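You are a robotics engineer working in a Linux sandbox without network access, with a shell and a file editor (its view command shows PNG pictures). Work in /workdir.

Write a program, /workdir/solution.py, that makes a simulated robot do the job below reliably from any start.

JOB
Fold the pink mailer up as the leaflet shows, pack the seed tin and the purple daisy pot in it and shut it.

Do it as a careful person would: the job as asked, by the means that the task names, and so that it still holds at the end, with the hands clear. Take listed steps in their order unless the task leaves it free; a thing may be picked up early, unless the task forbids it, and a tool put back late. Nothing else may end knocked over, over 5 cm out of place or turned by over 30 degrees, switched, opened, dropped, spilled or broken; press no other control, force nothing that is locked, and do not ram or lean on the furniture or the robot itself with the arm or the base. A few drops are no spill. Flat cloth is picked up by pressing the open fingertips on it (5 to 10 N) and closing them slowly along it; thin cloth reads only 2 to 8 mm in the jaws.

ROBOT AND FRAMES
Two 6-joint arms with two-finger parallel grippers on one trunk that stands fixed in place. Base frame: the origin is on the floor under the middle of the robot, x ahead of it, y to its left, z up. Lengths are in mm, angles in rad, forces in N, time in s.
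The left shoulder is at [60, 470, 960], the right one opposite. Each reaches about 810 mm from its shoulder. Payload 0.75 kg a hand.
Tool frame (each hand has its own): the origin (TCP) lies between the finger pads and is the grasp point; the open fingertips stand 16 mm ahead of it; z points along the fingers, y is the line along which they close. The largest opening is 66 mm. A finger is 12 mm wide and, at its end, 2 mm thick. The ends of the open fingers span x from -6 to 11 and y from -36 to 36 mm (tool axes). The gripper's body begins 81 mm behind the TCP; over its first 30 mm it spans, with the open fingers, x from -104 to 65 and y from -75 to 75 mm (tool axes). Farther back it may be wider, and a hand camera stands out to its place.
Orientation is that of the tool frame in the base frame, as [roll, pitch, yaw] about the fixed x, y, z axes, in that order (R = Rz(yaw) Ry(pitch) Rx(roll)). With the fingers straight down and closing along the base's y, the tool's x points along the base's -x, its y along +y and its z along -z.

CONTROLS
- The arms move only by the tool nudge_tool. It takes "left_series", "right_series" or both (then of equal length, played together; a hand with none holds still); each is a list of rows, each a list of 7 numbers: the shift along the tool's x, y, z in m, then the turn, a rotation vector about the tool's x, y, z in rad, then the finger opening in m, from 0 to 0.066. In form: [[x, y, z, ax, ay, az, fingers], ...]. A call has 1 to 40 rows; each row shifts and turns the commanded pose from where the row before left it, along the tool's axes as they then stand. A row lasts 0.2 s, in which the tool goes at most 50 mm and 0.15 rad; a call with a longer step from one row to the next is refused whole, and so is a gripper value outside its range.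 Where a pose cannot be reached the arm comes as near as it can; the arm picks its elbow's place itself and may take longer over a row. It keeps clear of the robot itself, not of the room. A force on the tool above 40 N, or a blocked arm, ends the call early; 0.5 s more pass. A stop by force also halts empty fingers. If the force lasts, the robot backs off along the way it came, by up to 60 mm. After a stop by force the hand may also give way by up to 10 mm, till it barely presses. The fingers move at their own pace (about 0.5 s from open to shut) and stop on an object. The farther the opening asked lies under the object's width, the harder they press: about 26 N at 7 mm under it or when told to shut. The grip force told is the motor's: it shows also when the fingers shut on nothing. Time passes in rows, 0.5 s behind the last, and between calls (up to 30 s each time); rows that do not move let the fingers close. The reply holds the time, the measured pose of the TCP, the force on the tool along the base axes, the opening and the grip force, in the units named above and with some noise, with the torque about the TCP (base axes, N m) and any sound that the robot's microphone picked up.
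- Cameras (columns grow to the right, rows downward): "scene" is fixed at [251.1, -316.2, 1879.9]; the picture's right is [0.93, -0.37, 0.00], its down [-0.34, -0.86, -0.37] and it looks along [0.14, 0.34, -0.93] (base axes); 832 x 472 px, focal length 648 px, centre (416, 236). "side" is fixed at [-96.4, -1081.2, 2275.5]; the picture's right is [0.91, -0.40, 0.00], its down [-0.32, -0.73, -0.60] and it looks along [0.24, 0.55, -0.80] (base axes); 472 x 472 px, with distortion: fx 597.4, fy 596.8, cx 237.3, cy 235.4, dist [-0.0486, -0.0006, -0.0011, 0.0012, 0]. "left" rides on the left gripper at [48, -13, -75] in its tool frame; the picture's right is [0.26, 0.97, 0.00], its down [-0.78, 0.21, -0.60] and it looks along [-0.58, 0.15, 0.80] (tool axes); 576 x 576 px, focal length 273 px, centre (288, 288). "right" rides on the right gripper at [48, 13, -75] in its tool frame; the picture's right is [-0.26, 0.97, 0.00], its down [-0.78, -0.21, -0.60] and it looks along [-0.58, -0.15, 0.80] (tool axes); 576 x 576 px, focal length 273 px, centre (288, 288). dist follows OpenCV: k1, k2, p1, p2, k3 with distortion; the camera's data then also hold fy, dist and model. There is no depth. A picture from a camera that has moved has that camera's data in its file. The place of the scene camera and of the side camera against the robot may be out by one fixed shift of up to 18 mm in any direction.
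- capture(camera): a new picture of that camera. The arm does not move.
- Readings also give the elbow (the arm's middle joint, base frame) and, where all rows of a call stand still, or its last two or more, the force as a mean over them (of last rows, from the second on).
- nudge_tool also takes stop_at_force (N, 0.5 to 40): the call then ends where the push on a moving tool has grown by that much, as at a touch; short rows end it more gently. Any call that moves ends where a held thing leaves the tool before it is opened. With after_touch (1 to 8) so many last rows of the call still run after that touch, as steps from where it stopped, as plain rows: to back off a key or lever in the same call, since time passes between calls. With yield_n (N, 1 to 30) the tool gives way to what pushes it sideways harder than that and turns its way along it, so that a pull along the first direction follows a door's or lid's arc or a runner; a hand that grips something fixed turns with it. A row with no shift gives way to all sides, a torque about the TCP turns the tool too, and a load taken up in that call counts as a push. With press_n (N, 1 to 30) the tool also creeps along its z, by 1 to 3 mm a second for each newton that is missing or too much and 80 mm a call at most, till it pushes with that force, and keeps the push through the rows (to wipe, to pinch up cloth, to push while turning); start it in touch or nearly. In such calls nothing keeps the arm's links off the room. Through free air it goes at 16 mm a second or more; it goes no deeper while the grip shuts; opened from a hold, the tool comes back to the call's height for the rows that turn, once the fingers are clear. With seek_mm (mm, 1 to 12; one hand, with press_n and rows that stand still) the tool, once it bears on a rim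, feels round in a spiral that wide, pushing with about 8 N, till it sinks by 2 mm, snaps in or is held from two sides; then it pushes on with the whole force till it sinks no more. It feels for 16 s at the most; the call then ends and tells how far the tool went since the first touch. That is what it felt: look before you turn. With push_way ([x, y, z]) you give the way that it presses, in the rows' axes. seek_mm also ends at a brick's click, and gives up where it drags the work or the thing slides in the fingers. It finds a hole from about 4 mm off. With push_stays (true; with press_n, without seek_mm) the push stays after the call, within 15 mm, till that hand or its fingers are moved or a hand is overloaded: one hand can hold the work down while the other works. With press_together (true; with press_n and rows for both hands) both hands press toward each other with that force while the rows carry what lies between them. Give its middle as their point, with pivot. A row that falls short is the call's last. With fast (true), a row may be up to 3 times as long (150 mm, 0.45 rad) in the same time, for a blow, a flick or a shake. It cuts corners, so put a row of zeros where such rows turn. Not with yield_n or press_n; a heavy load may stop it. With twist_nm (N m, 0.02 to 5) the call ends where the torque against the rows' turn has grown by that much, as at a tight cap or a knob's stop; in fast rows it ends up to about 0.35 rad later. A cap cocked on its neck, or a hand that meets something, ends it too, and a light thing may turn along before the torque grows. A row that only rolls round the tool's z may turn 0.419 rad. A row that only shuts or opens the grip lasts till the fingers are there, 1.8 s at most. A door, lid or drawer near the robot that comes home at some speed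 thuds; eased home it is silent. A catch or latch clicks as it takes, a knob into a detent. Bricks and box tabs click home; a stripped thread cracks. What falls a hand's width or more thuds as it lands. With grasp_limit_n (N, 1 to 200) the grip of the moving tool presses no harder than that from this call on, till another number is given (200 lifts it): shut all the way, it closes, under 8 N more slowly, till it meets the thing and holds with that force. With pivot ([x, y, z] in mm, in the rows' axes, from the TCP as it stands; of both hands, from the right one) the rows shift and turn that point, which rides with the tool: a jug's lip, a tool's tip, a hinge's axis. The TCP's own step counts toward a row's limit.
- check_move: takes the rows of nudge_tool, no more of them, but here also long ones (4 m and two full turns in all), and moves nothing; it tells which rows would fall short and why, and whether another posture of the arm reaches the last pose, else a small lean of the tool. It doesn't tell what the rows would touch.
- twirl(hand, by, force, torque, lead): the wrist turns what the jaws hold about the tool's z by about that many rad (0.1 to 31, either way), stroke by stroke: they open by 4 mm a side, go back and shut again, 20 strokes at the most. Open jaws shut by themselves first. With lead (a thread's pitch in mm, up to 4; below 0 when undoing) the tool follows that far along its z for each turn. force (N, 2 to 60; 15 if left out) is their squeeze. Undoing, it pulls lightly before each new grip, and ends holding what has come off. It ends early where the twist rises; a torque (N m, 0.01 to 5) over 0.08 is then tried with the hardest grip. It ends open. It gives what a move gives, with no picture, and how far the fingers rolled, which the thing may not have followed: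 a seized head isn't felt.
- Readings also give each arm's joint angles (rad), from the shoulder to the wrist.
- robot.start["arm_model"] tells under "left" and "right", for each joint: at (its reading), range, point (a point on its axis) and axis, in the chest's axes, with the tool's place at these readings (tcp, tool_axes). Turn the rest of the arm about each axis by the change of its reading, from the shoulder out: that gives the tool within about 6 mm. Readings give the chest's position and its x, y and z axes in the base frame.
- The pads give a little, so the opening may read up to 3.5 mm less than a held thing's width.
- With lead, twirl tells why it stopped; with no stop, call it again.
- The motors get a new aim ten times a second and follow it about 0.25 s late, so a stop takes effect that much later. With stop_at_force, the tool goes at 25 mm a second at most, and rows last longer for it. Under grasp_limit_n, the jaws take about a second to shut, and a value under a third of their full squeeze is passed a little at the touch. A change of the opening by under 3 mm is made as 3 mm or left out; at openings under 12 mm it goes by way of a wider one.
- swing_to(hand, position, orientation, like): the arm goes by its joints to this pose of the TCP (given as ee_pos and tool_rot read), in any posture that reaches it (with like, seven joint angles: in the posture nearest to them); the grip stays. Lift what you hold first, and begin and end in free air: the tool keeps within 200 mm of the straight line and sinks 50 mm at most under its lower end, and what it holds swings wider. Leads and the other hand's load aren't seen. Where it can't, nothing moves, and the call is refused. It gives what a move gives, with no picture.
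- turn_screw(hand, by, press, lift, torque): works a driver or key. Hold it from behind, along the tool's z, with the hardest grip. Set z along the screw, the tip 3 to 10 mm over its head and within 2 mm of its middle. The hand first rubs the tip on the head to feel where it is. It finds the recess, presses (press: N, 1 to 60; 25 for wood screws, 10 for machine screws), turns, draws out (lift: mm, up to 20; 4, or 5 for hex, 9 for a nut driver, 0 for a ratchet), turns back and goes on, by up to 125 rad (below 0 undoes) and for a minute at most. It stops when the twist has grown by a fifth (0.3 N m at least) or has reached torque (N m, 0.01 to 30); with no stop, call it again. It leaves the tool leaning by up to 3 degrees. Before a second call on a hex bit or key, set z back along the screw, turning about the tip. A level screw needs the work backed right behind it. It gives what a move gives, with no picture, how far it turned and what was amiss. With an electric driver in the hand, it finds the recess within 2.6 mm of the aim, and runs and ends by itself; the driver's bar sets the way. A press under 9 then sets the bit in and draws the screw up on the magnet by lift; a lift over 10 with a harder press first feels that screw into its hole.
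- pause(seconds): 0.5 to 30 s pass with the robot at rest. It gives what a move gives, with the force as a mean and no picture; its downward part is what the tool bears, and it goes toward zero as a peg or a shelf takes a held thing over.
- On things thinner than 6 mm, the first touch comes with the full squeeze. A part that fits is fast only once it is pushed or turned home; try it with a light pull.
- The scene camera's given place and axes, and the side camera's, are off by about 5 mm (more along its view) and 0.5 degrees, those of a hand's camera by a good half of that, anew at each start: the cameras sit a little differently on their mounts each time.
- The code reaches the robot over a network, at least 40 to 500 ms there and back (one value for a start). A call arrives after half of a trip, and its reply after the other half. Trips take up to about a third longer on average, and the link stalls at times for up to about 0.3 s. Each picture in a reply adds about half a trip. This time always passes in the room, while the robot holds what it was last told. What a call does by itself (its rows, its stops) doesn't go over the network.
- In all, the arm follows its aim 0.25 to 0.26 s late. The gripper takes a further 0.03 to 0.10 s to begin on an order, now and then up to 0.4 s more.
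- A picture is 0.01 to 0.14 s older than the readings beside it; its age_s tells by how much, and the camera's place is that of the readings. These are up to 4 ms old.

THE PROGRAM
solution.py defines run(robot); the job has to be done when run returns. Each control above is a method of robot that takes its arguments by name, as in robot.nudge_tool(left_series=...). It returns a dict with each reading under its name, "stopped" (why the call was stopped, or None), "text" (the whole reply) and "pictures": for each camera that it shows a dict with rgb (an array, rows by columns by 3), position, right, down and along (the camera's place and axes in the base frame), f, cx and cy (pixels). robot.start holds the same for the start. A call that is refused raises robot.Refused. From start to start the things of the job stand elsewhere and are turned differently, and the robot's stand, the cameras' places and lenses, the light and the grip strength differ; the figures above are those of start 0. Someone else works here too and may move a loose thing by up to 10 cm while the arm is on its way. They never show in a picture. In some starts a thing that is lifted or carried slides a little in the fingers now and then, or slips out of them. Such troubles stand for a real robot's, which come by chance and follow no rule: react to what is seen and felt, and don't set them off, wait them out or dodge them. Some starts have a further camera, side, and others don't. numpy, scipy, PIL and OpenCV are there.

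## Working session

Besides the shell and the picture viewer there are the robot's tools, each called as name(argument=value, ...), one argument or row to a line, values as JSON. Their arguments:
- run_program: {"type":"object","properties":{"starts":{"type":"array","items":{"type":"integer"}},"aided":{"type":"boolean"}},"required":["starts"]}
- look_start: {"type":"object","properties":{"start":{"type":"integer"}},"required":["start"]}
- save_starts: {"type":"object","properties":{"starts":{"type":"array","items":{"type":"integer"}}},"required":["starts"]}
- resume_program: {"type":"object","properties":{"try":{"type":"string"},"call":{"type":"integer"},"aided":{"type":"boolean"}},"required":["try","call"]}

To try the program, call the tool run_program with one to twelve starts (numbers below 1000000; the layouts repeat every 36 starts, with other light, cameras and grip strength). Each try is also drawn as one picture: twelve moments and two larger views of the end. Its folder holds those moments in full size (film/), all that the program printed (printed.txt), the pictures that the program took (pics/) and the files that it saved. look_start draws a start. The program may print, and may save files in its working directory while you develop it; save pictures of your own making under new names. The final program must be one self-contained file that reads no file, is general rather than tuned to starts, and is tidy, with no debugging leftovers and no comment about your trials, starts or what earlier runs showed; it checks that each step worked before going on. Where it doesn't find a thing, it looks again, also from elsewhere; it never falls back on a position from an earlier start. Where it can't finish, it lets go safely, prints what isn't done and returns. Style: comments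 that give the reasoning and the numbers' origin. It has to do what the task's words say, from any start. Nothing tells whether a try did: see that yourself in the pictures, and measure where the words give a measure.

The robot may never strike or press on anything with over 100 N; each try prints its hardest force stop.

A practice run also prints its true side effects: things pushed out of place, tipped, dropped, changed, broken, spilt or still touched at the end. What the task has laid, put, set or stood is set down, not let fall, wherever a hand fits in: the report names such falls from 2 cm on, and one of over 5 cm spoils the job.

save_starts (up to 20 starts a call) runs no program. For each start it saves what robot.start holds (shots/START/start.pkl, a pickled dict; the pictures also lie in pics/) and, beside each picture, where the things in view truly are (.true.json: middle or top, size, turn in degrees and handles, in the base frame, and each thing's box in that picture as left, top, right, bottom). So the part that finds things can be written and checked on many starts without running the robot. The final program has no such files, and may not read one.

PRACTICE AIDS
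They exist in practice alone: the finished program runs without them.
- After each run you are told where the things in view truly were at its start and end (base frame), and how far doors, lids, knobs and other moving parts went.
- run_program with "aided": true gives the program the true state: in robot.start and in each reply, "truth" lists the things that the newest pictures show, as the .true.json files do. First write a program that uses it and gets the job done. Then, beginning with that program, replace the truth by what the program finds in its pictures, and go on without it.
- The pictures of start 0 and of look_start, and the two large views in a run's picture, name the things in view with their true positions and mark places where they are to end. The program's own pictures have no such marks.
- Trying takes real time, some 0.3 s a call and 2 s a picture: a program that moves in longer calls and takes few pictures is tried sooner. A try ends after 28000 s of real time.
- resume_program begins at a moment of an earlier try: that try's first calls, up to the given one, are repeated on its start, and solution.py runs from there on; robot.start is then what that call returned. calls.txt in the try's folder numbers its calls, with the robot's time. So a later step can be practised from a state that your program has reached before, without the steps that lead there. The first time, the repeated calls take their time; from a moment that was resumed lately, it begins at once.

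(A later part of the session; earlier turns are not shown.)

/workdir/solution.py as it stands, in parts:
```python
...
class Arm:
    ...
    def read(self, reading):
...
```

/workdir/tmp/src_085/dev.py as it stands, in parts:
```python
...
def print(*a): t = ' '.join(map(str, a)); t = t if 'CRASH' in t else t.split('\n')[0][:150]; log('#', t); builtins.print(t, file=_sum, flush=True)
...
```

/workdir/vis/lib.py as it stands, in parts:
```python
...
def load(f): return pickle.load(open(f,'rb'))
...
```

View /workdir/runs/085_start1069/film.png

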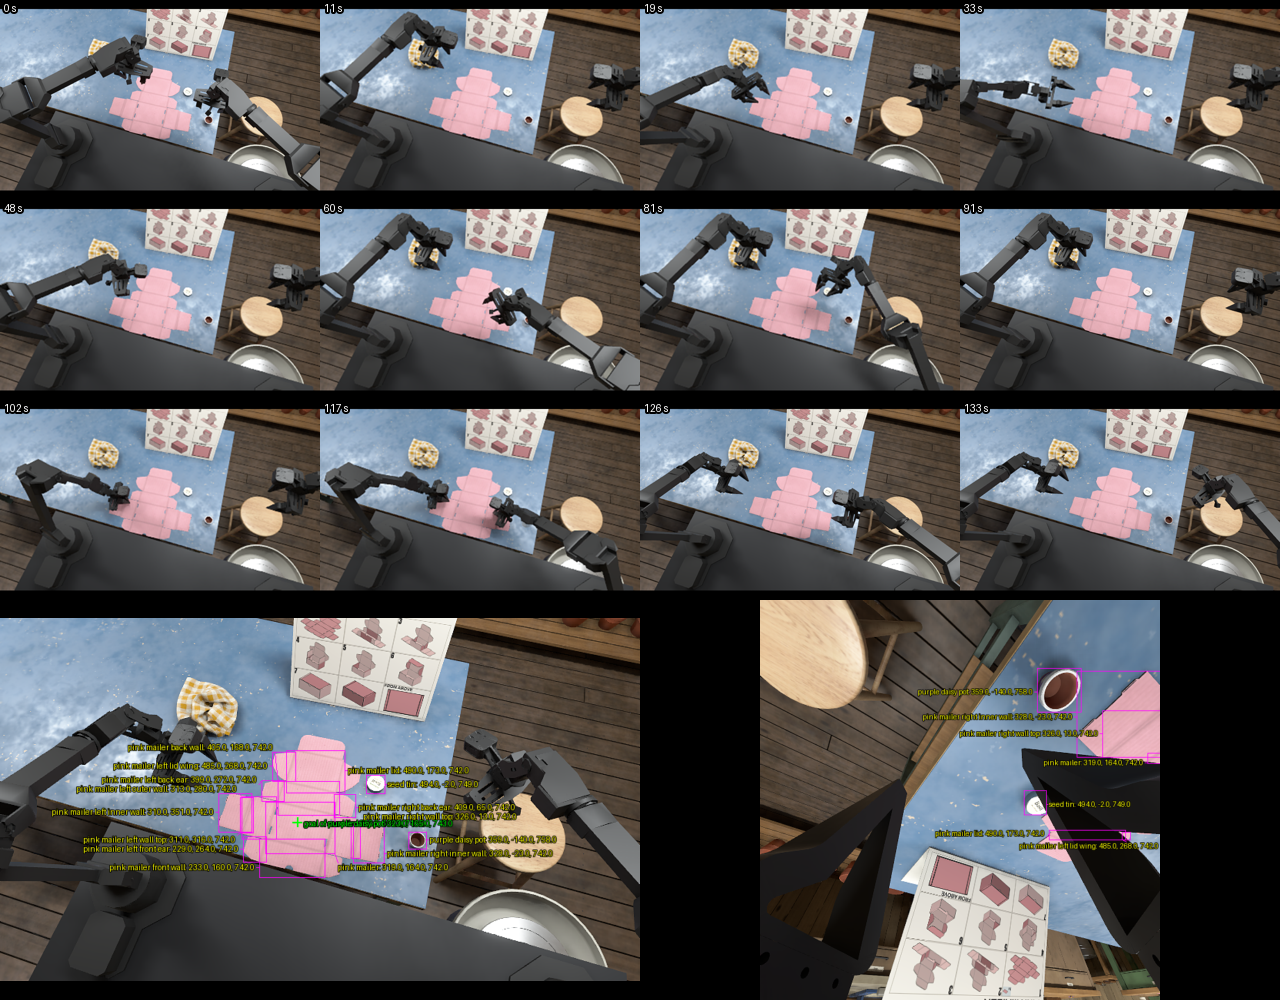

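```bash
cd /workdir; cat runs/085_start1069/calls.txt | tr '\n' ';'; ls runs/085_start1069/pics | grep png | tr '\n' ' '; python3 -c "
from PIL import Image
import glob
fs=['070_scene','071_left','072_right','073_right','074_right','075_scene','076_right','078_right','079_right']
W=Image.new('RGB',(1500,1200))
for i,f in enumerate(fs):
    im=Image.open('runs/085_start1069/pics/'+f+'.png').convert('RGB'); im.thumbnail((500,400)); W.paste(im,(500*(i%3),400*(i//3)))
W.save('tmp/m1069.png')
"
```

```text
1 4.3 s nudge_tool;2 5.2 s swing_to;3 9.8 s nudge_tool;4 10.8 s swing_to;5 11.0 s capture;6 14.0 s nudge_tool;7 14.3 s capture;8 18.9 s nudge_tool;9 19.1 s capture;10 27.4 s nudge_tool;11 27.7 s capture;12 32.4 s nudge_tool;13 32.6 s capture;14 41.6 s nudge_tool;15 43.7 s nudge_tool;16 43.9 s capture;17 47.8 s nudge_tool;18 48.0 s capture;19 50.9 s nudge_tool;20 54.9 s nudge_tool;21 55.1 s capture;22 60.4 s nudge_tool;23 60.6 s capture;24 68.9 s nudge_tool;25 69.1 s capture;26 73.7 s nudge_tool;27 73.9 s capture;28 81.0 s nudge_tool;29 81.2 s capture;30 85.5 s nudge_tool;31 85.7 s capture;32 90.8 s nudge_tool;33 91.1 s capture;34 96.0 s nudge_tool;35 96.9 s nudge_tool;36 97.9 s nudge_tool;37 99.3 s nudge_tool;38 100.8 s nudge_tool;39 102.1 s nudge_tool;40 103.5 s nudge_tool;41 104.8 s nudge_tool;42 106.3 s nudge_tool;43 110.9 s nudge_tool;44 111.8 s nudge_tool;45 113.2 s nudge_tool;46 114.7 s nudge_tool;47 116.1 s nudge_tool;48 117.4 s nudge_tool;49 118.9 s nudge_tool;50 122.8 s nudge_tool;51 126.0 s nudge_tool;52 126.2 s capture;53 126.6 s capture;54 127.0 s capture;55 127.5 s capture;56 127.9 s capture;57 128.3 s capture;58 128.8 s capture;59 132.1 s nudge_tool;60 132.3 s capture;61 132.7 s capture;000_left.png 000_right.png 000_scene.png 000_side.png 007_scene.png 009_left.png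 012_left.png 015_left.png 017_left.png 022_left.png 025_left.png 029_right.png 032_right.png 035_right.png 037_right.png 041_right.png 043_right.png 046_scene.png 070_scene.png 071_left.png 072_right.png 073_right.png 074_right.png 075_scene.png 076_right.png 078_right.png 079_right.png 
```

View /workdir/tmp/m1069.png

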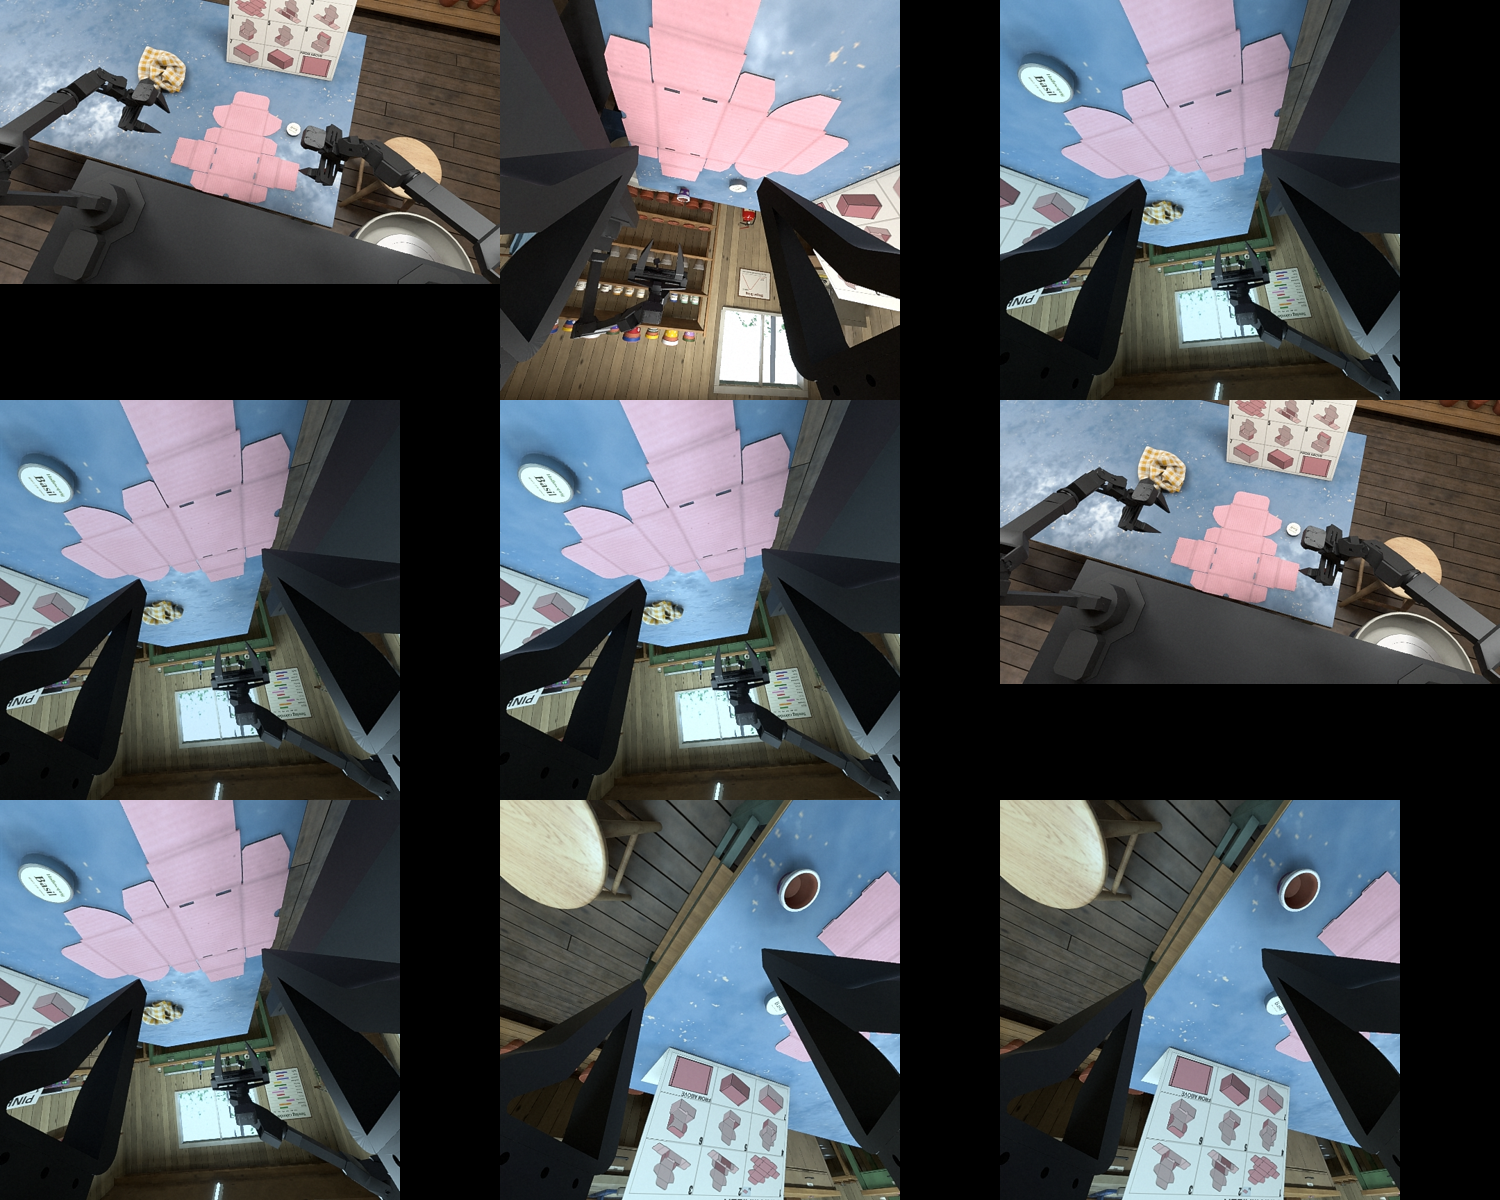

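```bash
cd /workdir; sed -n 286,520p src/5_job.py
```

```text
                        continue
            self.travel(hand, away)
        eyes.finish_survey()
        # A camera cannot tell how far ahead of it the fingertips are, so each hand also touches the blank.
        for hand in SIDE:
            spot, axes = self.flat_spot(hand)
            self.bear_down(hand, 'touch', spot + 4 * UP, axes, 0, HEEL, 0)
            for depth in range(1, 14, 2):
                self.move({hand: Goal(spot - depth * UP, push=-6 * UP)}, step=3, rest=2)
                if arms.exerted(hand)[2] < -15 or arms.miss(hand)[2] > 4.5:      # stretched far, an arm is too soft for 15 N
                    break
            else:
                raise Trouble('the hand does not meet the blank')
            eyes.touches.append((hand, arms.arm[hand].q))
            self.release(hand)
        eyes.calibrate()
        before = eyes.state()
        self.look()
        if np.linalg.norm((eyes.state() - before)[:3]) < 15:
            self.done.add('survey')

    def in_the_way(self, places, margin=0):
        """Whether things at these places would meet the hands or the blank on its way."""
        u, v = np.moveaxis(places - WORK_PLACE, -1, 0)
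        blocked = u < np.interp(v, [-310, -235, -120, -50], [125, 166, 166, 213]) - margin
        for state in np.linspace(self.eyes.state()[:3], (*FLAT_PLACE, 0), 8) if self.angles['back'] < 15 else ():
            rim = RIM[::3] @ yawed(np.radians(state[2])).T + vec(*state[:2], 0)
            blocked |= cdist(places.reshape(-1, 2), rim[:, :2]).min(1).reshape(blocked.shape) < 42 - margin
        return blocked

    def spare_reach(self, name, places):
        """How much farther out the right hand could take this thing at the dip it is packed at."""
        return 588 + 216 * cos(THINGS[name][3]) - np.linalg.norm(places - shoulder(RIGHT)[:2], axis=-1)

    def parked(self, name):
        return not self.in_the_way(self.things[name], 7) and self.spare_reach(name, self.things[name]) > 0

    def hover(self, name, holds, way_for, least_gap):
        """Brings the right hand over a thing, clear of everything. Each hold is a dip, a roll, the best
        heading and the least. Returns the way, of which `way_for` gives what follows the grasp."""
        _, height, low = THINGS[name][:3]
        point, things, options = self.on_table(self.things[name]) + low * UP, self.obstacles(name), []
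        for rank, (dip, roll, best, least) in enumerate(holds):
            for heading in range(least, 150, 10):
                axes, usual = (pointing(h - self.eyes.state()[2], dip, roll) for h in (heading, best))
                way = [Goal(point + (height + 35) * UP, axes, TIP, OPEN), Goal(point, axes), *way_for(point, usual)]
                gap = self.arms.gap_along(way[:4], things)
                options += [(5 * rank + abs(heading - best) / 10 - min(gap, 15), way)] * int(gap > least_gap)
        for _, way in sorted(options, key=lambda option: option[0]):
            try:
                self.travel(RIGHT, way[0], way[1:])
                return way
            except Trouble:
                continue
        raise NoGrasp(f'the hand cannot get at the {name}')

    def pick(self, name, holds, way_for, least_gap=3):
        """Takes a thing up, after a last look at it from close by. Returns the way on."""
        _, height, low = THINGS[name][:3]
        for _ in range(4):
            way = self.hover(name, holds, way_for, least_gap)
            self.settle(RIGHT)
            self.locate(name)
            point = self.on_table(self.things[name]) + low * UP
            if np.linalg.norm(point - way[1].point) < 10 and np.linalg.norm(self.arms.tip(RIGHT) - way[0].point) < 10:
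                self.move({RIGHT: Goal(point + (height - low + 8) * UP)}, free=True)
                self.settle(RIGHT)
                self.grasp(name, point)
                return way[2:]
        raise Trouble(f'the {name} does not stay where it was seen')

    def grasp(self, name, point):
        self.move({RIGHT: Goal(point)}, step=8)
        self.move({RIGHT: Goal(width=20)}, rest=5, grasp_limit_n=12)
        self.check_held(name)
        self.load = (name, [])

    def carry(self, name, way):
        for goal in way:
            self.load[1].append(Goal(self.arms.aimed_tip(RIGHT), self.arms.aim(RIGHT)[1]))
            self.move({RIGHT: goal}, free=True)
            self.check_held(name)

    def check_held(self, name):
        if not -7 < self.arms.arm[RIGHT].opening - THINGS[name][0] < 3:
            raise Trouble(f'the {name} is not in the jaws')

    def set_down(self, name, point, way_off):
        """Lowers the held thing till it stands, and lets go."""
        self.settle(RIGHT)
        self.move({RIGHT: Goal(point + 7 * UP)}, step=12)
        self.move({RIGHT: Goal(point - 4 * UP)}, step=3)
        self.check_held(name)
        self.load = None
        self.move({RIGHT: Goal(width=self.arms.arm[RIGHT].opening + 8)}, rest=3, grasp_limit_n=200)
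        self.move({RIGHT: Goal(point + way_off)}, step=12)

    def park(self, name, least_gap=3):
        """Moves a thing to a free spot beyond the right side wall."""
        self.let_go()
        self.locate(name)
        place, others = self.things[name], [place for other, place in self.things.items() if other != name]
        # The pot is taken at a flatter dip, so it can stand farther out than the tin.
        wish = (555, -260) if name == TIN else (645, -280)
        room = self.eyes.room(self.things.values())
        beside = np.roll(room, -15, axis=1)         # the hand is wide, and the leaflet stands to the left
        off_wing = WORK_PLACE[1] - MAP[..., 1]      # under 165 mm, the hand that packs will hardly get past the lid's wing
        cost = (np.linalg.norm(MAP - wish, axis=2) + 5 * np.maximum(0, 45 - room) + 4 * np.maximum(0, 35 - beside)
                + 4 * np.maximum(0, 165 - off_wing)
                + sum(np.maximum(0, 90 - np.linalg.norm(MAP - other, axis=2)) ** 2 / 3 for other in others)
                + 1000 * self.in_the_way(MAP) + 3000 * ((self.spare_reach(name, MAP) < 15) | (room < 28)))
        spot = MAP[np.unravel_index(cost.argmin(), cost.shape)]
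        end = self.on_table(spot) + THINGS[name][2] * UP

        def way_for(point, axes):
            by_others = [np.linalg.norm(point - self.on_table(other)) + np.linalg.norm(spot - other) for other in others]
            lift = (48 if min(by_others, default=np.inf) < np.linalg.norm(end - point) + 110 else 18) * UP
            return [Goal(point + lift), Goal(end + lift, axes), Goal(end)]

        # The camera housing is turned away from the platform or from the leaflet, whichever is nearer.
        # At the flat dips it stands over the fingers, and the hand gets in beside the raised lid;
        # their headings keep the wrist from passing its straight posture.
        dip = THINGS[name][3] - 14 * (self.spare_reach(name, place) < 0)
        holds = [(dip, 0 if place[0] < 380 else 180, 10, -50), (56, 0, 70, 60), (46, 0, 70, 50)]
        if name == POT:
            holds.append((38, 0, 70, 10))
        way = self.pick(name, holds, way_for, least_gap)
        self.carry(name, way[:-1])
        self.set_down(name, end, 65 * UP)
        self.things[name] = spot
        self.locate(name)

    def ways_to_stand(self, place, heading):
        """Ways to stand up the pot that lies here, the best first. Fingers that point toward its foot, halfway
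        between its axis and the plumb line, do it by a half turn of the wrist. Where the arm or the room
        does not allow these, steep fingers first turn the pot on the table to a heading that does."""
        collar, things = self.on_table(place) + 21 * UP, self.obstacles(POT)

        def feasible(axes, spin, rise):
            point = collar + 8 * axes[:, 2]
            turning = [Goal(point + 20 * UP, turn(np.radians(t * spin)) @ axes) for t in np.linspace(0, 1, 5)]
            way = [Goal(point - 55 * axes[:, 2], axes, TIP, OPEN), Goal(point), *turning, Goal(point + rise * UP)]
            with suppress(Trouble):
                self.arms.posture_for(RIGHT, way)
                if self.arms.gap_along(way, things) > 3:
                    yield way

        def tipping(foot):
            for roll, angle in product((0, 180), (180, -180, 165, -165)):
                axes = pointing(foot, 51.5, roll)
                yield from feasible(axes, angle * axes[:, 2], 8)

        foot = heading - self.eyes.state()[2]
        yield from tipping(foot)
        good = [h for h in range(-90, 150, 15) if all(any(tipping(h + doubt)) for doubt in (-8, 8))]
        for share, wish in product((1, 0.6, 0.3), sorted(good, key=lambda h: cos(h - foot), reverse=True)):
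            for lean, dip, roll in product((0, -15, 15), (90, 70, 110), (0, 180)):
                axes = turn(np.radians(lean) * vec(cos(foot), sin(foot), 0)) @ pointing(foot, dip, roll)
                yield from feasible(axes, share * ((wish - foot + 180) % 360 - 180) * UP, 0)

    def stand_pot_up(self, place, heading):
        for way in self.ways_to_stand(place, heading):
            with suppress(Trouble):
                self.travel(RIGHT, way[0], way[1:])
                break
        else:
            raise NoGrasp(f'the hand cannot get at the fallen {POT}')
        self.settle(RIGHT)
        self.grasp(POT, way[1].point)
        self.carry(POT, way[2:-1])
        self.set_down(POT, way[-1].point, -80 * way[0].axes[:, 2])

    def packed(self, name):
        return self.side_stands(LEFT) and self.eyes.in_box(self.things[name])

    def clear_the_way(self):
        """Someone may have put a thing into the way. One that the lid hangs over has to wait."""
        for name in self.things if self.place is not None else ():
            if not self.parked(name):
                with suppress(NoGrasp):
                    self.park(name)

    def put_in_place(self, strictness):
        """The hands only reach all round the mailer within about 8 mm, 14 mm and 3.5 degrees of its place."""
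        allowed = self.leeway / strictness * vec(8, 14, 3.5)
        for _ in range(3 if self.place is not None else 0):
            off = abs(self.eyes.state()[:3] - (*self.place, 0))
            if (off < allowed).all():
                return
            # Fingertips on the ridges steer the box less well than a pinch of its front wall, but reach it farther off.
            flat = [self.angles[hand + ' outer'] < 10 for hand in SIDE]
            firm = all(lies or self.side_stands(hand) for lies, hand in zip(flat, SIDE))
            if all(flat) or firm and (off > (35, 40, 12)).any():
                self.slide()
            else:
                self.hold_front(RIGHT, self.place)

    def flat_spot(self, hand):
        """Where and how the fingertips press on the flat card: on side wall, ear or wing, whichever first keeps
        the hand off the platform. At a dip under 55 degrees the pads would not touch, and the fingers' shells have no grip."""
        choice = [(30, 125), (85, 105), (178, 100)] if self.angles['back'] < 15 else [(-10, 138)]
        spots = [sided(hand, u, v, 5) for u, v in choice]
        return (next((spot for spot in spots if (self.arms.origin + self.arms.axes @ spot)[0] > 320), spots[-1]),
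                self.arms.axes.T @ sided_axes(hand, -82, 55))

    def slide(self):
        """Drags the mailer to its place and squares it, by the fingertips of both hands pressed on it far apart."""
        self.let_go()
        arms, state, ways = self.arms, self.eyes.state()[:3], {}
        for hand in SIDE:
            spot, *how = on_ridge(hand, -5, 14, 30) if self.side_stands(hand) else (*self.flat_spot(hand), 14, HEEL, 0)
            self.bear_down(hand, 'slide', spot, *how)
            path = [self.on_table((x, y)) + arms.axes.T @ yawed(np.radians(heading)) @ spot
                    for x, y, heading in np.linspace(state, (*self.place, 0), 6)]
            # The table holds back with about half of the press, and the soft joints would trail by that.
            drags = [6 * step / max(np.linalg.norm(step), 2) - 14 * UP for step in np.diff(path, axis=0)]
            ways[hand] = [Goal(push=drags[0]), *[Goal(point, push=drag) for point, drag in zip(path[1:], drags)]]
        self.move(ways, step=8)
        for _ in range(3):
            if max(np.linalg.norm(arms.miss(hand)[:2]) for hand in SIDE) > 3:
                self.move({hand: Goal(push=arms.exerted(hand) * (1, 1, 0) - 14 * UP) for hand in SIDE})
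        self.move({hand: Goal((*arms.tip(hand)[:2], arms.aimed_tip(hand)[2]), push=-14 * UP) for hand in SIDE})
        for hand in SIDE:
            self.release(hand)
        arms.reframe(vec(*self.place, TABLE), np.eye(3))
        self.look(moved=25)

    # ------------------------------------------------------------ front and back wall

    def prise(self, hand, crease, out, length, angle):
        """Lifts a flap off the table. A fingertip slides along the table into its cut edge and
        presses on it toward the crease; the pad's friction then carries the edge up its arc."""
        depth = min(15, length * sin(max(angle, 0)))
        axes = pointing(np.degrees(np.arctan2(-out[1], -out[0])), 80, -90)
```

```bash
cd /workdir; cat tmp/replay.py; ls -la --time-style=full-iso runs/085_start1069/ runs/085_start1069/pics | tail -22; ls -la --time-style=full-iso runs/085_start1078/ | head; cat runs/085_start1069/pics/079_right.json
```

```text
import sys,glob,pickle,numpy as np,cv2
from multiprocessing import Pool
M={}
for k,f in (('old','tmp/final_b.py'),('new','tmp/new.py')):
    M[k]={'__name__':k}; exec(open(f).read(),M[k])
CASTS={'none':(1,1,1),'cold':(.86,1,1.08),'warm':(1.12,1,.92),'mag':(1,.9,1),'green':(1,1.1,1),'bright':(1.25,1.25,1.25),'dark':(.55,.55,.55),'coldbright':(1.05,1.2,1.28)}
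def job(a):
    f,cast=a; d=pickle.load(open(f,'rb'))
    if d['kind']!='look' or d['truth'] is None or d['what']=='find the mailer': return None
    out=[]
    for k,m in M.items():
        views=[]
        for c,p in d['pics'].items():
            im=cv2.imdecode(p['png'],1).astype(np.float32); im=np.where(im>253,im,np.clip(im*CASTS[cast],0,255)).astype(np.uint8)
            views.append(m['View'](dict(p,rgb=im),p['axes'],p['place'],p['slack']))
        C=m['CREASES']; bf=d['before']; locked={n for n in C if n.split()[0] in('left','right') and n.split()[-1] in ('outer','top','inner','ear') and bf[3+C.index(n.split()[0]+' outer')]>80 and n not in d['unsure']}
        st=m['measure'](views,bf,d['unsure'],d['moved'],locked); w,s=np.array([v.misfit(m['Shape'](st)) for v in views]).T
        e=abs(st-d['truth']); ang=max([e[3+i] for i,n in enumerate(C) if n in d['unsure'] and n not in d['stale'] and n.split()[-1] not in('top','inner')],default=0)
        out.append((w.max()<.08 and s.max()>.3,np.hypot(*e[:2]),e[2],ang,w.max(),s.min()))
    return out
if __name__=='__main__':
    F=sorted(f for r in sys.argv[1].split(',') for f in glob.glob(f'runs/{r}_start*/look*.pkl'))
    np.set_printoptions(precision=2,suppress=True,linewidth=200)
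    with Pool(2) as P:
        for cast in sys.argv[3].split(','):
            G=F[::int(sys.argv[2])]; R=np.array([r for r in P.map(job,[(f,cast) for f in G],8) if r],float)
            for i,k in enumerate(M): r=R[:,i]; print(cast,k,len(r),'fail',int((r[:,0]==0).sum()),'xy>3',(r[:,1]>3).sum(),'ang>8',(r[:,3]>8).sum(),'mean',r[:,1:].mean(0),'p99',np.percentile(r[:,1:5],99,axis=0),flush=True)
-rw-r--r-- 1 agent agent    196 1970-01-01 00:00:00.000000000 +0000 043_right.json
-rw-r--r-- 1 agent agent 466703 1970-01-01 00:00:00.000000000 +0000 043_right.png
-rw-r--r-- 1 agent agent    192 1970-01-01 00:00:00.000000000 +0000 046_scene.json
-rw-r--r-- 1 agent agent 617196 1970-01-01 00:00:00.000000000 +0000 046_scene.png
-rw-r--r-- 1 agent agent    192 1970-01-01 00:00:00.000000000 +0000 070_scene.json
-rw-r--r-- 1 agent agent 619884 1970-01-01 00:00:00.000000000 +0000 070_scene.png
-rw-r--r-- 1 agent agent    196 1970-01-01 00:00:00.000000000 +0000 071_left.json
-rw-r--r-- 1 agent agent 495058 1970-01-01 00:00:00.000000000 +0000 071_left.png
-rw-r--r-- 1 agent agent    190 1970-01-01 00:00:00.000000000 +0000 072_right.json
-rw-r--r-- 1 agent agent 478587 1970-01-01 00:00:00.000000000 +0000 072_right.png
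-rw-r--r-- 1 agent agent    194 1970-01-01 00:00:00.000000000 +0000 073_right.json
-rw-r--r-- 1 agent agent 475509 1970-01-01 00:00:00.000000000 +0000 073_right.png
-rw-r--r-- 1 agent agent    194 1970-01-01 00:00:00.000000000 +0000 074_right.json
-rw-r--r-- 1 agent agent 481102 1970-01-01 00:00:00.000000000 +0000 074_right.png
-rw-r--r-- 1 agent agent    192 1970-01-01 00:00:00.000000000 +0000 075_scene.json
-rw-r--r-- 1 agent agent 620140 1970-01-01 00:00:00.000000000 +0000 075_scene.png
-rw-r--r-- 1 agent agent    191 1970-01-01 00:00:00.000000000 +0000 076_right.json
-rw-r--r-- 1 agent agent 479133 1970-01-01 00:00:00.000000000 +0000 076_right.png
-rw-r--r-- 1 agent agent    194 1970-01-01 00:00:00.000000000 +0000 078_right.json
-rw-r--r-- 1 agent agent 499783 1970-01-01 00:00:00.000000000 +0000 078_right.png
-rw-r--r-- 1 agent agent    195 1970-01-01 00:00:00.000000000 +0000 079_right.json
-rw-r--r-- 1 agent agent 496542 1970-01-01 00:00:00.000000000 +0000 079_right.png
total 1468
drwxr-xr-x   4 agent agent    4096 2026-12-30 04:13:53.804968286 +0000 .
drwxr-xr-x 176 agent agent    4096 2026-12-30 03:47:17.900909957 +0000 ..
-rw-r--r--   1 agent agent   14369 1970-01-01 00:00:00.000000000 +0000 calls.txt
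drwxr-xr-x   2 agent agent    4096 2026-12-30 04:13:53.696968282 +0000 film
-rw-r--r--   1 agent agent 1347097 1970-01-01 00:00:00.000000000 +0000 film.png
drwxr-xr-x   2 agent agent   12288 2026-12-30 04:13:23.892257520 +0000 pics
-rw-r--r--   1 agent agent     106 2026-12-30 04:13:24.232967205 +0000 printed.txt
-rw-r--r--   1 agent agent  109919 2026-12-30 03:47:16.310377465 +0000 solution.py
{"position": [388.7, -262.8, 1013.5], "right": [-0.5695, 0.8201, 0.0569], "down": [0.6339, 0.394, 0.6655], "along": [0.5234, 0.415, -0.7442], "f": 272.7, "cx": 288.0, "cy": 288.0, "age_s": 0.032}
```

```bash
cd /workdir; ls -ld --time-style=full-iso runs/085_start*/ runs/085_start1069/*; ls -ld --time-style=full-iso runs/084_start*/ | head -12; cat src/3_arm.py
```

```text
drwxr-xr-x 4 agent agent    4096 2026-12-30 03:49:05.004913872 +0000 runs/085_start1069/
-rw-r--r-- 1 agent agent    1220 1970-01-01 00:00:00.000000000 +0000 runs/085_start1069/calls.txt
drwxr-xr-x 2 agent agent    4096 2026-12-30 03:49:04.984913871 +0000 runs/085_start1069/film
-rw-r--r-- 1 agent agent 1550251 1970-01-01 00:00:00.000000000 +0000 runs/085_start1069/film.png
drwxr-xr-x 2 agent agent    4096 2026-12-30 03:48:57.253889428 +0000 runs/085_start1069/pics
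-rw-r--r-- 1 agent agent       0 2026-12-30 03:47:00.359374626 +0000 runs/085_start1069/printed.txt
-rw-r--r-- 1 agent agent  109919 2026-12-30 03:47:00.057643314 +0000 runs/085_start1069/solution.py
drwxr-xr-x 4 agent agent    4096 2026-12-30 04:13:53.804968286 +0000 runs/085_start1078/
drwxr-xr-x 4 agent agent    4096 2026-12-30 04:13:49.912968144 +0000 runs/085_start1082/
drwxr-xr-x 4 agent agent    4096 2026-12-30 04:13:39.928967779 +0000 runs/085_start1085/
drwxr-xr-x 4 agent agent    4096 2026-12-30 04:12:26.400965092 +0000 runs/085_start1088/
drwxr-xr-x 4 agent agent    4096 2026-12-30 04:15:04.284970862 +0000 runs/085_start1091/
drwxr-xr-x 4 agent agent    4096 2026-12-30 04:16:07.828973185 +0000 runs/085_start1094/
drwxr-xr-x 4 agent agent    4096 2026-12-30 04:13:32.740967516 +0000 runs/085_start1097/
drwxr-xr-x 4 agent agent    4096 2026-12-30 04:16:13.508973392 +0000 runs/085_start1100/
drwxr-xr-x 4 agent agent    4096 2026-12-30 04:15:03.620970838 +0000 runs/085_start1103/
drwxr-xr-x 4 agent agent    4096 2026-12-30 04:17:17.336975725 +0000 runs/085_start1106/
drwxr-xr-x 4 agent agent    4096 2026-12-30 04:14:44.012970121 +0000 runs/085_start1109/
drwxr-xr-x 4 agent agent 4096 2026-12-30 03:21:44.816853924 +0000 runs/084_start1044/
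drwxr-xr-x 4 agent agent 4096 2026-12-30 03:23:15.212857228 +0000 runs/084_start1045/
drwxr-xr-x 4 agent agent 4096 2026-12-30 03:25:28.700862107 +0000 runs/084_start1048/
drwxr-xr-x 4 agent agent 4096 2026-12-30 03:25:33.868862296 +0000 runs/084_start1051/
drwxr-xr-x 4 agent agent 4096 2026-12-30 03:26:19.768863973 +0000 runs/084_start1054/
drwxr-xr-x 4 agent agent 4096 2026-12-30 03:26:16.524863855 +0000 runs/084_start1057/
drwxr-xr-x 4 agent agent 4096 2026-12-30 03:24:36.048860183 +0000 runs/084_start1060/
drwxr-xr-x 4 agent agent 4096 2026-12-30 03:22:30.156855581 +0000 runs/084_start1063/
drwxr-xr-x 4 agent agent 4096 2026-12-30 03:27:51.728867335 +0000 runs/084_start1066/
drwxr-xr-x 4 agent agent 4096 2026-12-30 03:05:22.232818012 +0000 runs/084_start1069/
drwxr-xr-x 4 agent agent 4096 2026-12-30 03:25:00.116861062 +0000 runs/084_start1072/
drwxr-xr-x 4 agent agent 4096 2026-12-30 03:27:36.644866783 +0000 runs/084_start1075/


# ---------------------------------------------------------------- moving the arms

# Points of the hand in tool axes. The fingertips end 16 mm ahead of the TCP and
# their middle is 2.5 mm off its x.
TIP = vec(2.5, 0, 15.5)
HEEL = vec(6.5, 0, 16)          # the edge of the fingertips that meets the card when the hand leans
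ON_CARD = 4.2                   # its height over the table when it does
OPEN = 66.0
# Joint stiffness in N m/rad, from how far the command must lead to give a push.
STIFFNESS = vec(68, 330, 290, 30, 70, 20)
# The hand as balls (x, y, z, radius) in tool axes: fingers, rail, body and both cameras.
OPEN_HAND = np.array([(2, y * s, z, r) for s in (-1, 1)
                      for y, z, r in ((34, 10, 7), (40, -12, 15), (44, -45, 26), (56, -82, 26))]
                     + [(0, 0, -110, 48), (0, 0, -180, 48), (42, 0, -82, 26), (-62, 0, -108, 32), (-103, 0, -108, 32)], float)
HAND_BALLS = np.vstack([OPEN_HAND, (2, 0, 10, 7), (2, 0, -15, 18), (0, 0, -50, 30)])     # the fingers may also be shut
PLATFORM = (175.0, 840.0)       # the robot's own platform lies behind this x and below this z
LEAFLET = 590.0                 # the leaflet stands beyond this x and leans away


def arm_balls(hand, q):
    """Hand and forearm as balls in the base frame."""
    p, R, points, _ = chain(hand, q)
    return np.vstack([np.c_[HAND_BALLS[:, :3] @ R.T + p, HAND_BALLS[:, 3]],
                      np.c_[np.linspace(points[3], points[2], 6), np.full(6, 45)]])


class Trouble(Exception):
    """A step did not go as it should."""


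class FellShort(Trouble):
    """An arm did not get to a pose, though nothing was in its way."""


def pad_tip(y, width=OPEN):
    """The inner edge of the fingertip on the tool's +y (1) or -y (-1) side."""
    return TIP + vec(0, y * width / 2, 0)


class Goal:
    """Where a point of the hand is to be. What is left out stays as it was."""

    def __init__(self, point=None, axes=None, tip=None, width=None, push=None):
        self.point, self.axes, self.tip, self.width, self.push = point, axes, tip, width, push


def joint_lag(hand, q):
    """Middle and half width (rad) of the band by which each joint trails its command:
    gravity droops the shoulder and elbow, and friction grows with their load."""
    p, R, points, axes = chain(hand, q)
    weights = (((points[1] + points[2]) / 2, 7.8, 1), ((points[2] + points[3]) / 2, 6.9, 2),
               (points[3] + 90 * R[:, 2], 9.8, 5))
    load = np.zeros(6)
    for place, newtons, last in weights:
        arms = place - points[:last + 1]
        load[:last + 1] += newtons / 1000 * (arms[:, 0] * axes[:last + 1, 1] - arms[:, 1] * axes[:last + 1, 0])
    middle = -load * vec(0, 2.7, 2.0, 9, 9, 0)
    half = vec(2.4, 2.0, 2.0, 3.5, 4.0, 3.0) + abs(load) * vec(0, 1.7, 1.7, 0, 0, 0)
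    return middle / 1000, half / 1000


class Arm:
    """One arm: what it reads, what it was told, and where it is meant to be."""

    def __init__(self, hand, reading):
        self.hand = hand
        self.offset = np.zeros(6)       # true joint angles less their readings
        self.seat = seat_of(hand, np.zeros(5))
        self.trim = np.zeros((2, 6))    # lag beyond the model, going down and going up
        self.tip = TIP
        self.sure = False               # whether the commanded pose is known exactly
        self.read(reading)
        self.width = float(np.clip(self.opening, 0, OPEN))
        self.start_from(self.measured)

    def read(self, reading):
        h = self.hand
        p = np.array(reading[h + '_ee_pos'], float)
        R = Rotation.from_euler('xyz', reading[h + '_tool_rot']).as_matrix()
        q = np.delete(np.array(reading[h + '_joint angles'], float), 2)
        for _ in range(2):              # the pose reading is steadier than the joint readings
            at, axes_now, points, axes = chain(h, q)
            J = np.hstack([np.cross(axes, at - points) / 200, axes])
            q = q + np.linalg.solve(J @ J.T + 1e-3 * np.eye(6), J @ np.r_[(p - at) / 200, turn_of(R @ axes_now.T)])
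        self.measured, self.q = (p, R), q
        self.opening = reading[h + '_width']
        self.force = np.array(reading[h + '_contact_force'], float)

    def start_from(self, commanded):
        self.commanded = commanded
        self.q_told = nearest_posture(self.hand, *commanded, self.q)
        self.aim = self.q + self.offset
        self.way = np.zeros(6)
        self.push = np.zeros(3)

    def recalibrate(self, offset, seat):
        self.aim, self.offset, self.seat = self.aim + offset - self.offset, offset, seat

    def pose(self):
        return seated(self.hand, self.q + self.offset, self.seat)

    def command_for(self, q, width, push):
        """The pose to command so that the true joints come to q, pushing with this force."""
        self.way = np.clip(self.way + (q - self.aim) / 0.0007, -1, 1)
        middle, half = joint_lag(self.hand, q)
        p, R, points, axes = chain(self.hand, q)
        torque = np.cross(axes, p + R @ self.tip - points) @ push / 1000
        up = (self.way + 1) / 2
        self.q_told = (q - self.offset + middle + half * self.way + torque / STIFFNESS
                       + up * self.trim[1] + (1 - up) * self.trim[0])
        if not in_range(self.q_told):
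            raise Trouble(f'the {self.hand} arm cannot take that pose')
        self.aim, self.width, self.push = q, width, push
        return (*forward(self.hand, self.q_told), width)

    def learn(self, q_before):
        """After a move through free air, a joint that moved shows its real lag."""
        middle, half = joint_lag(self.hand, self.q)
        for j in range(6):
            if abs(self.way[j]) == 1 and (self.q[j] - q_before[j]) * self.way[j] > 0.001:
                side = int(self.way[j] > 0)
                extra = self.q_told[j] - self.q[j] - middle[j] - half[j] * self.way[j]
                self.trim[side, j] += 0.6 * (np.clip(extra, -0.012, 0.012) - self.trim[side, j])


class Arms:
    """Moves both hands in the mailer's frame: origin under the middle of its floor,
    u toward the lid, v to the left, z up from the table."""

    def __init__(self, robot):
        self.robot = robot
        self.arm = {h: Arm(h, robot.start) for h in SIDE}
        self.axes, self.origin = np.eye(3), vec(0, 0, TABLE)
        self.clicks = 0
        self.obstacles = lambda: np.zeros((0, 4))

    def take(self, reply):
        for arm in self.arm.values():
            arm.read(reply)
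        self.clicks += reply['text'].count('click')
        return reply

    def reframe(self, origin, axes):
        self.origin, self.axes = origin, axes

    def to_base(self, p, R):
        return self.origin + self.axes @ p, self.axes @ R

    def from_base(self, p, R):
        return self.axes.T @ (p - self.origin), self.axes.T @ R

    def to_arm(self, hand, p, R):
        (Q, t), (p, R) = self.arm[hand].seat, self.to_base(p, R)
        return Q.T @ (p - t), Q.T @ R

    def pose(self, hand):
        return self.from_base(*self.arm[hand].pose())

    def aim(self, hand):
        return self.from_base(*seated(hand, self.arm[hand].aim, self.arm[hand].seat))

    def tip(self, hand):
        p, R = self.pose(hand)
        return p + R @ self.arm[hand].tip

    def aimed_tip(self, hand):
        p, R = self.aim(hand)
        return p + R @ self.arm[hand].tip

    def miss(self, hand):
        """How far the working point of the hand is from where it is meant to be."""
        return self.tip(hand) - self.aimed_tip(hand)

    def exerted(self, hand):
        """The force on the work: what was asked, and what the joints add by trailing their aim."""
        arm = self.arm[hand]
        p, R, points, axes = chain(hand, arm.aim)
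        rates = np.cross(axes, p + R @ arm.tip - points) @ self.axes
        return self.axes.T @ arm.push - np.linalg.solve(rates.T @ (rates / STIFFNESS[:, None]) / 1000, self.miss(hand))

    def gap(self, tip, axes, things=None):
        """How far an open hand would be from all obstacles with its fingertips at this pose."""
        p, R = self.to_base(tip - axes @ TIP, axes)
        things, X = self.obstacles() if things is None else things, OPEN_HAND[:, :3] @ R.T + p
        gaps = np.c_[cdist(X, things[:, :3]) - things[:, 3], np.maximum(X[:, 0] - PLATFORM[0], X[:, 2] - PLATFORM[1])]
        return (gaps - OPEN_HAND[:, 3:]).min()

    def gap_along(self, goals, things):
        """The least gap on the straight way through these goals."""
        gaps, axes = [], goals[0].axes
        for a, b in zip(goals, goals[1:]):
            before, axes = axes, axes if b.axes is None else b.axes
            for t in np.linspace(0, 1, int(np.linalg.norm(vec(*b.point) - a.point) / 30) + 2):
                point = (1 - t) * vec(*a.point) + t * vec(*b.point)
                gaps.append(self.gap(point, before @ turn(t * turn_of(before.T @ axes)), things))
        return min(gaps)

    def clearance(self, hand):
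        p, R = self.pose(hand)
        return min(self.gap(p + R @ TIP, R), (p + R @ TIP)[2] - 20)

    def resync(self, hand):
        """Rows are steps from the commanded pose, which a stop resets to a pose that is only
        roughly known. Commanding the present pose outright makes it known again."""
        arm = self.arm[hand]
        if not arm.sure:
            p, R = arm.commanded
            try:
                self.take(self.robot.swing_to(hand=hand, position=p.tolist(), like=np.insert(arm.q, 2, 0).tolist(),
                                              orientation=Rotation.from_matrix(R).as_euler('xyz').tolist()))
                arm.sure = True
            except self.robot.Refused:
                pass

    def stations(self, hand, goals):
        """TCP, axes, opening and push at the start and at each goal."""
        arm = self.arm[hand]
        out = [(*self.aim(hand), arm.width, self.axes.T @ arm.push)]
        for g in goals:
            p, R, width, push = out[-1]
            point = p + R @ (arm.tip if g.tip is None else g.tip) if g.point is None else vec(*g.point)
            arm.tip = arm.tip if g.tip is None else g.tip
            R = R if g.axes is None else g.axes
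            out.append((point - R @ arm.tip, R, width if g.width is None else g.width,
                        push if g.push is None else vec(*g.push)))
        return out

    def move(self, goals, step=25.0, free=False, rest=0, **options):
        """Straight lines through the goals of one or both hands, `step` mm a row."""
        goals = {h: g if isinstance(g, list) else [g] for h, g in goals.items()}
        count = max(map(len, goals.values()))
        ways = {h: self.stations(h, g + [Goal()] * (count - len(g))) for h, g in goals.items()}
        tracks = {h: [] for h in ways}
        for i in range(count):
            n = 1
            for way in ways.values():
                (p0, R0, _, f0), (p1, R1, _, f1) = way[i:i + 2]
                n = max(n, np.linalg.norm(p1 - p0) / step, np.linalg.norm(turn_of(R0.T @ R1)) / 0.1,
                        np.linalg.norm(f1 - f0) / 5)
            n = int(np.ceil(n - 1e-6))
            for h, way in ways.items():
                (p0, R0, w0, f0), (p1, R1, w1, f1) = way[i:i + 2]
                for t in np.arange(1, n + 1) / n:
                    near = tracks[h][-1][0] if tracks[h] else self.arm[h].aim
                    q = nearest_posture(h, *self.to_arm(h, p0 + t * (p1 - p0), R0 @ turn(t * turn_of(R0.T @ R1))), near)
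                    if q is None or not in_range(q - self.arm[h].offset, 0.015):
                        raise Trouble(f'the {h} arm cannot reach that pose')
                    tracks[h].append((q, w0 + t * (w1 - w0), self.axes @ (f0 + t * (f1 - f0))))
        return self.play(tracks, free, rest, **options)

    def posture_for(self, hand, goals):
        """Of the wrist's two postures for the first goal, the one from which all the goals
        are reached clear of the end stops; if both are, the nearer one."""
        arm, tip = self.arm[hand], self.arm[hand].tip
        poses = [self.to_arm(hand, p, R) for p, R, _, _ in self.stations(hand, goals)[1:]]
        arm.tip = tip
        options = []
        for first in postures(hand, *poses[0]):
            q, room = first, 0.25
            for pose in poses:
                q = nearest_posture(hand, *pose, q)
                if q is None:
                    raise Trouble(f'that is too far for the {hand} arm')
                room = min(room, (q - arm.offset - JOINT_RANGE[:, 0]).min(), (JOINT_RANGE[:, 1] - q + arm.offset).min())
            if room > 0.03:
                options.append((abs(first - arm.aim).sum() - 40 * room, first))
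        if not options:
            raise Trouble(f'the {hand} arm would run into its end stops')
        return min(options, key=lambda o: o[0])[1]

    def route(self, hand, end):
        """A clear way to these joint angles. The wrist goes in straight lines while its own
        joints turn evenly, which passes their straight posture without a whirl. Where the
        direct way is blocked, the wrist first draws back and comes in from a like place."""
        arm, s = self.arm[hand], SIDE[hand]
        other, things = arm_balls(OTHER[hand], self.arm[OTHER[hand]].aim), self.obstacles()

        def gaps(q):
            balls = arm_balls(hand, q)
            X, radius = balls[:, :3], balls[:, 3]
            return vec((X[:, 2] - TABLE - radius).min(),
                       (np.maximum(X[:, 0] - PLATFORM[0], X[:, 2] - PLATFORM[1]) - radius).min(),
                       (LEAFLET + 0.2 * (X[:, 2] - TABLE) - X[:, 0] - radius).min(),
                       *[(cdist(X, o[:, :3]) - o[:, 3] - radius[:, None]).min() for o in (other, things)])

        wanted = np.minimum(vec(20, 10, 10, 25, 20), np.minimum(gaps(arm.aim), gaps(end)) - 2)

        def leg(a, b):
            count = int(max(np.linalg.norm(b[:3] - a[:3]) / 25, abs(b[3:] - a[3:]).max() / 0.13)) + 1
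            track = []
            for k in range(1, count + 1):
                at = a + (b - a) * k / count
                q = reach_to(hand, at[:3])
                if q is None or not in_range(np.r_[q, at[3:]] - arm.offset, 0.02) or (gaps(np.r_[q, at[3:]]) < wanted).any():
                    return None
                track.append(np.r_[q, at[3:]])
            return track

        first, last = (np.r_[chain(hand, q)[2][3], q[3:]] for q in (arm.aim, end))
        detours = [vec(x, s * y, z, 0, 0, 0) for x, y, z in (
            (0, 0, 0), (0, 0, 60), (0, 70, 30), (-60, 0, 60), (0, 0, 130), (-40, 90, 100), (-110, 30, 120),
            (0, 170, 60), (-40, 30, 220), (-90, 200, 180))]
        outs = [(first + d, leg(first, first + d)) for d in detours]
        ins = [(last + d, leg(last + d, last)) for d in detours]
        pairs = [(a, b) for a in outs for b in ins if a[1] and b[1]]
        pairs.sort(key=lambda p: len(p[0][1]) + len(p[1][1]) + np.linalg.norm((p[0][0] - p[1][0])[:3]) / 25)
        for (a, out), (b, back) in pairs:
            across = leg(a, b)
            if across:
                return out + across + back
        raise Trouble(f'no clear way for the {hand} arm')

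    def travel(self, hand, goal, then=()):
        """Through free air to a goal, arriving in a posture that suits the goals after it."""
        for last in (False, True):
            track = self.route(hand, self.posture_for(hand, [goal, *then]))
            width = self.stations(hand, [goal])[1][2]
            try:
                return self.play({hand: [(q, width, np.zeros(3)) for q in track]}, True)
            except FellShort:
                if last:
                    raise
                self.resync(hand)

    def play(self, tracks, free=False, rest=0, **options):
        """Sends the tracks as rows. A call also ends where a panel slips from between the jaws,
        or at a jolt on a hand that only holds still. Both are harmless: the arms then go on."""
        before = {h: self.arm[h].q for h in tracks}
        todo = [{h: self.arm[h].command_for(*s) for h, s in zip(tracks, stations)} for stations in zip(*tracks.values())]
        todo += todo[-1:] * rest
        harmless, stops = ['left the tool', *[f'({h} hand)' for h in SIDE if h not in tracks]], 0
        while todo:
            series, done = self.rows_for(todo)
            reply = self.take(self.robot.nudge_tool(**series, **options))
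            if not reply['stopped'] and 'approached as far' not in reply['text']:
                todo = todo[done[-1] + 1:]
            elif any(words in (reply['stopped'] or '') for words in harmless) and stops < 6:
                stops += 1 if 'left the tool' in reply['stopped'] else 3
                row = re.search(r'row (\d+)', reply['stopped'])
                held = {h: (*arm.commanded, arm.width) for h, arm in self.arm.items()}
                todo = [{**held, **stage} for stage in todo[done[int(row[1]) - 1 if row else -1]:]]
                for h, arm in self.arm.items():
                    arm.commanded, arm.sure = todo[0][h][:2], False
                    self.resync(h)
                    if not arm.sure:
                        arm.commanded = arm.measured
            else:
                for h in SIDE if reply['stopped'] else tracks:
                    self.arm[h].start_from(self.arm[h].measured)
                    self.arm[h].sure = False
                raise Trouble(reply['stopped']) if reply['stopped'] else FellShort('an arm fell short of its pose')
        for h in tracks:
            arm = self.arm[h]
            if abs(arm.aim[3] - arm.offset[3] - arm.q[3]) > 0.6:
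                # Passing its straight posture, the wrist has come out the other way round.
                arm.aim = nearest_posture(h, *forward(h, arm.aim), arm.q + arm.offset)
            elif free and np.linalg.norm(self.miss(h)) > 10:
                # No lag is this large: the robot has changed the commanded pose, or the hand has met something.
                arm.sure = False
                self.resync(h)
                if np.linalg.norm(self.miss(h)) > 12:
                    arm.trim[:] = 0
                    raise Trouble(f'something holds up the {h} hand')
            elif free and arm.sure:
                arm.learn(before[h])
        return reply

    def rows_for(self, stages):
        """The rows of one call, and the stage that each belongs to. A call has at most 40
        rows, and none may shift the tool by over 50 mm or turn it by over 0.15 rad."""
        series, done = {h + '_series': [] for h in stages[0]}, []
        for i, stage in enumerate(stages):
            steps = {}
            for h, (p, R, width) in stage.items():
                p0, R0 = self.arm[h].commanded
                steps[h] = (R0.T @ (p - p0) / 1000, turn_of(R0.T @ R), float(width) / 1000)
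            n = int(max(max(np.linalg.norm(d) / 0.048, np.linalg.norm(a) / 0.145) for d, a, _ in steps.values())) + 1
            if len(done) + n > 40:
                break
            done += [i] * n
            for h, (d, a, width) in steps.items():
                series[h + '_series'] += [[*(d @ turn(a * k / n) / n).tolist(), *(a / n).tolist(), width] for k in range(n)]
                self.arm[h].commanded = stage[h][:2]
        return series, done

    def settle(self, *hands, within=0.8):
        """Takes out what is left of the lag; only for hands in free air."""
        for _ in range(3):
            off = [h for h in hands if np.linalg.norm(self.miss(h)) > within]
            if not off:
                break
            for h in off:
                arm = self.arm[h]
                error = arm.aim - arm.q - arm.offset
                arm.way = np.where(abs(error) > 0.0008, np.sign(error), arm.way)
            self.move({h: Goal() for h in off}, free=True)
```

```bash
cd /workdir; cat > tmp/t1069.py <<'E'
import json,numpy as np,resource,time,faulthandler
faulthandler.enable()
from PIL import Image
M={'__name__':'x'}; exec(open('solution.py').read(),M)
print('after import MB',resource.getrusage(0).ru_maxrss/1024)
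for f in ('078_right','079_right','073_right','075_scene'):
    p=json.load(open(f'runs/085_start1069/pics/{f}.json')); p['rgb']=np.array(Image.open(f'runs/085_start1069/pics/{f}.png').convert('RGB'))
    v=M['View'](p,*M['given_pose'](p),(0.004,1))
    for r,h,hollow in ((25,18,False),(21,36,True)):
        t=time.time(); print(f,r,M['find_disc'](v,r,h,hollow,np.ones(M['MAP'].shape[:2],bool)),round(time.time()-t,2))
    print('   lying',M['find_lying_pot'](v),'MB',resource.getrusage(0).ru_maxrss/1024)
E
python3 tmp/t1069.py
```

```text
after import MB 107.04296875
078_right 25 (array([500.09090909,  17.81818182]), np.float32(0.8860957)) 0.04
078_right 21 (array([ 358.5, -127. ]), np.float32(0.9991561)) 0.02
   lying (None, None, 0) MB 131.55078125
079_right 25 (array([500.5 ,  17.75]), np.float32(0.88184583)) 0.04
079_right 21 (array([ 358.5, -127. ]), np.float32(0.9989999)) 0.02
   lying (None, None, 0) MB 142.67578125
073_right 25 (array([498.9047619 ,   4.45238095]), np.float32(0.99987817)) 0.03
073_right 21 (None, 0) 0.02
   lying (None, None, 0) MB 142.67578125
075_scene 25 (array([506.4516129 ,  -9.41935484]), np.float32(0.9967684)) 0.04
075_scene 21 (array([ 334.25, -284.25]), np.float32(0.2876037)) 0.03
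   lying (None, None, 0) MB 147.765625
```

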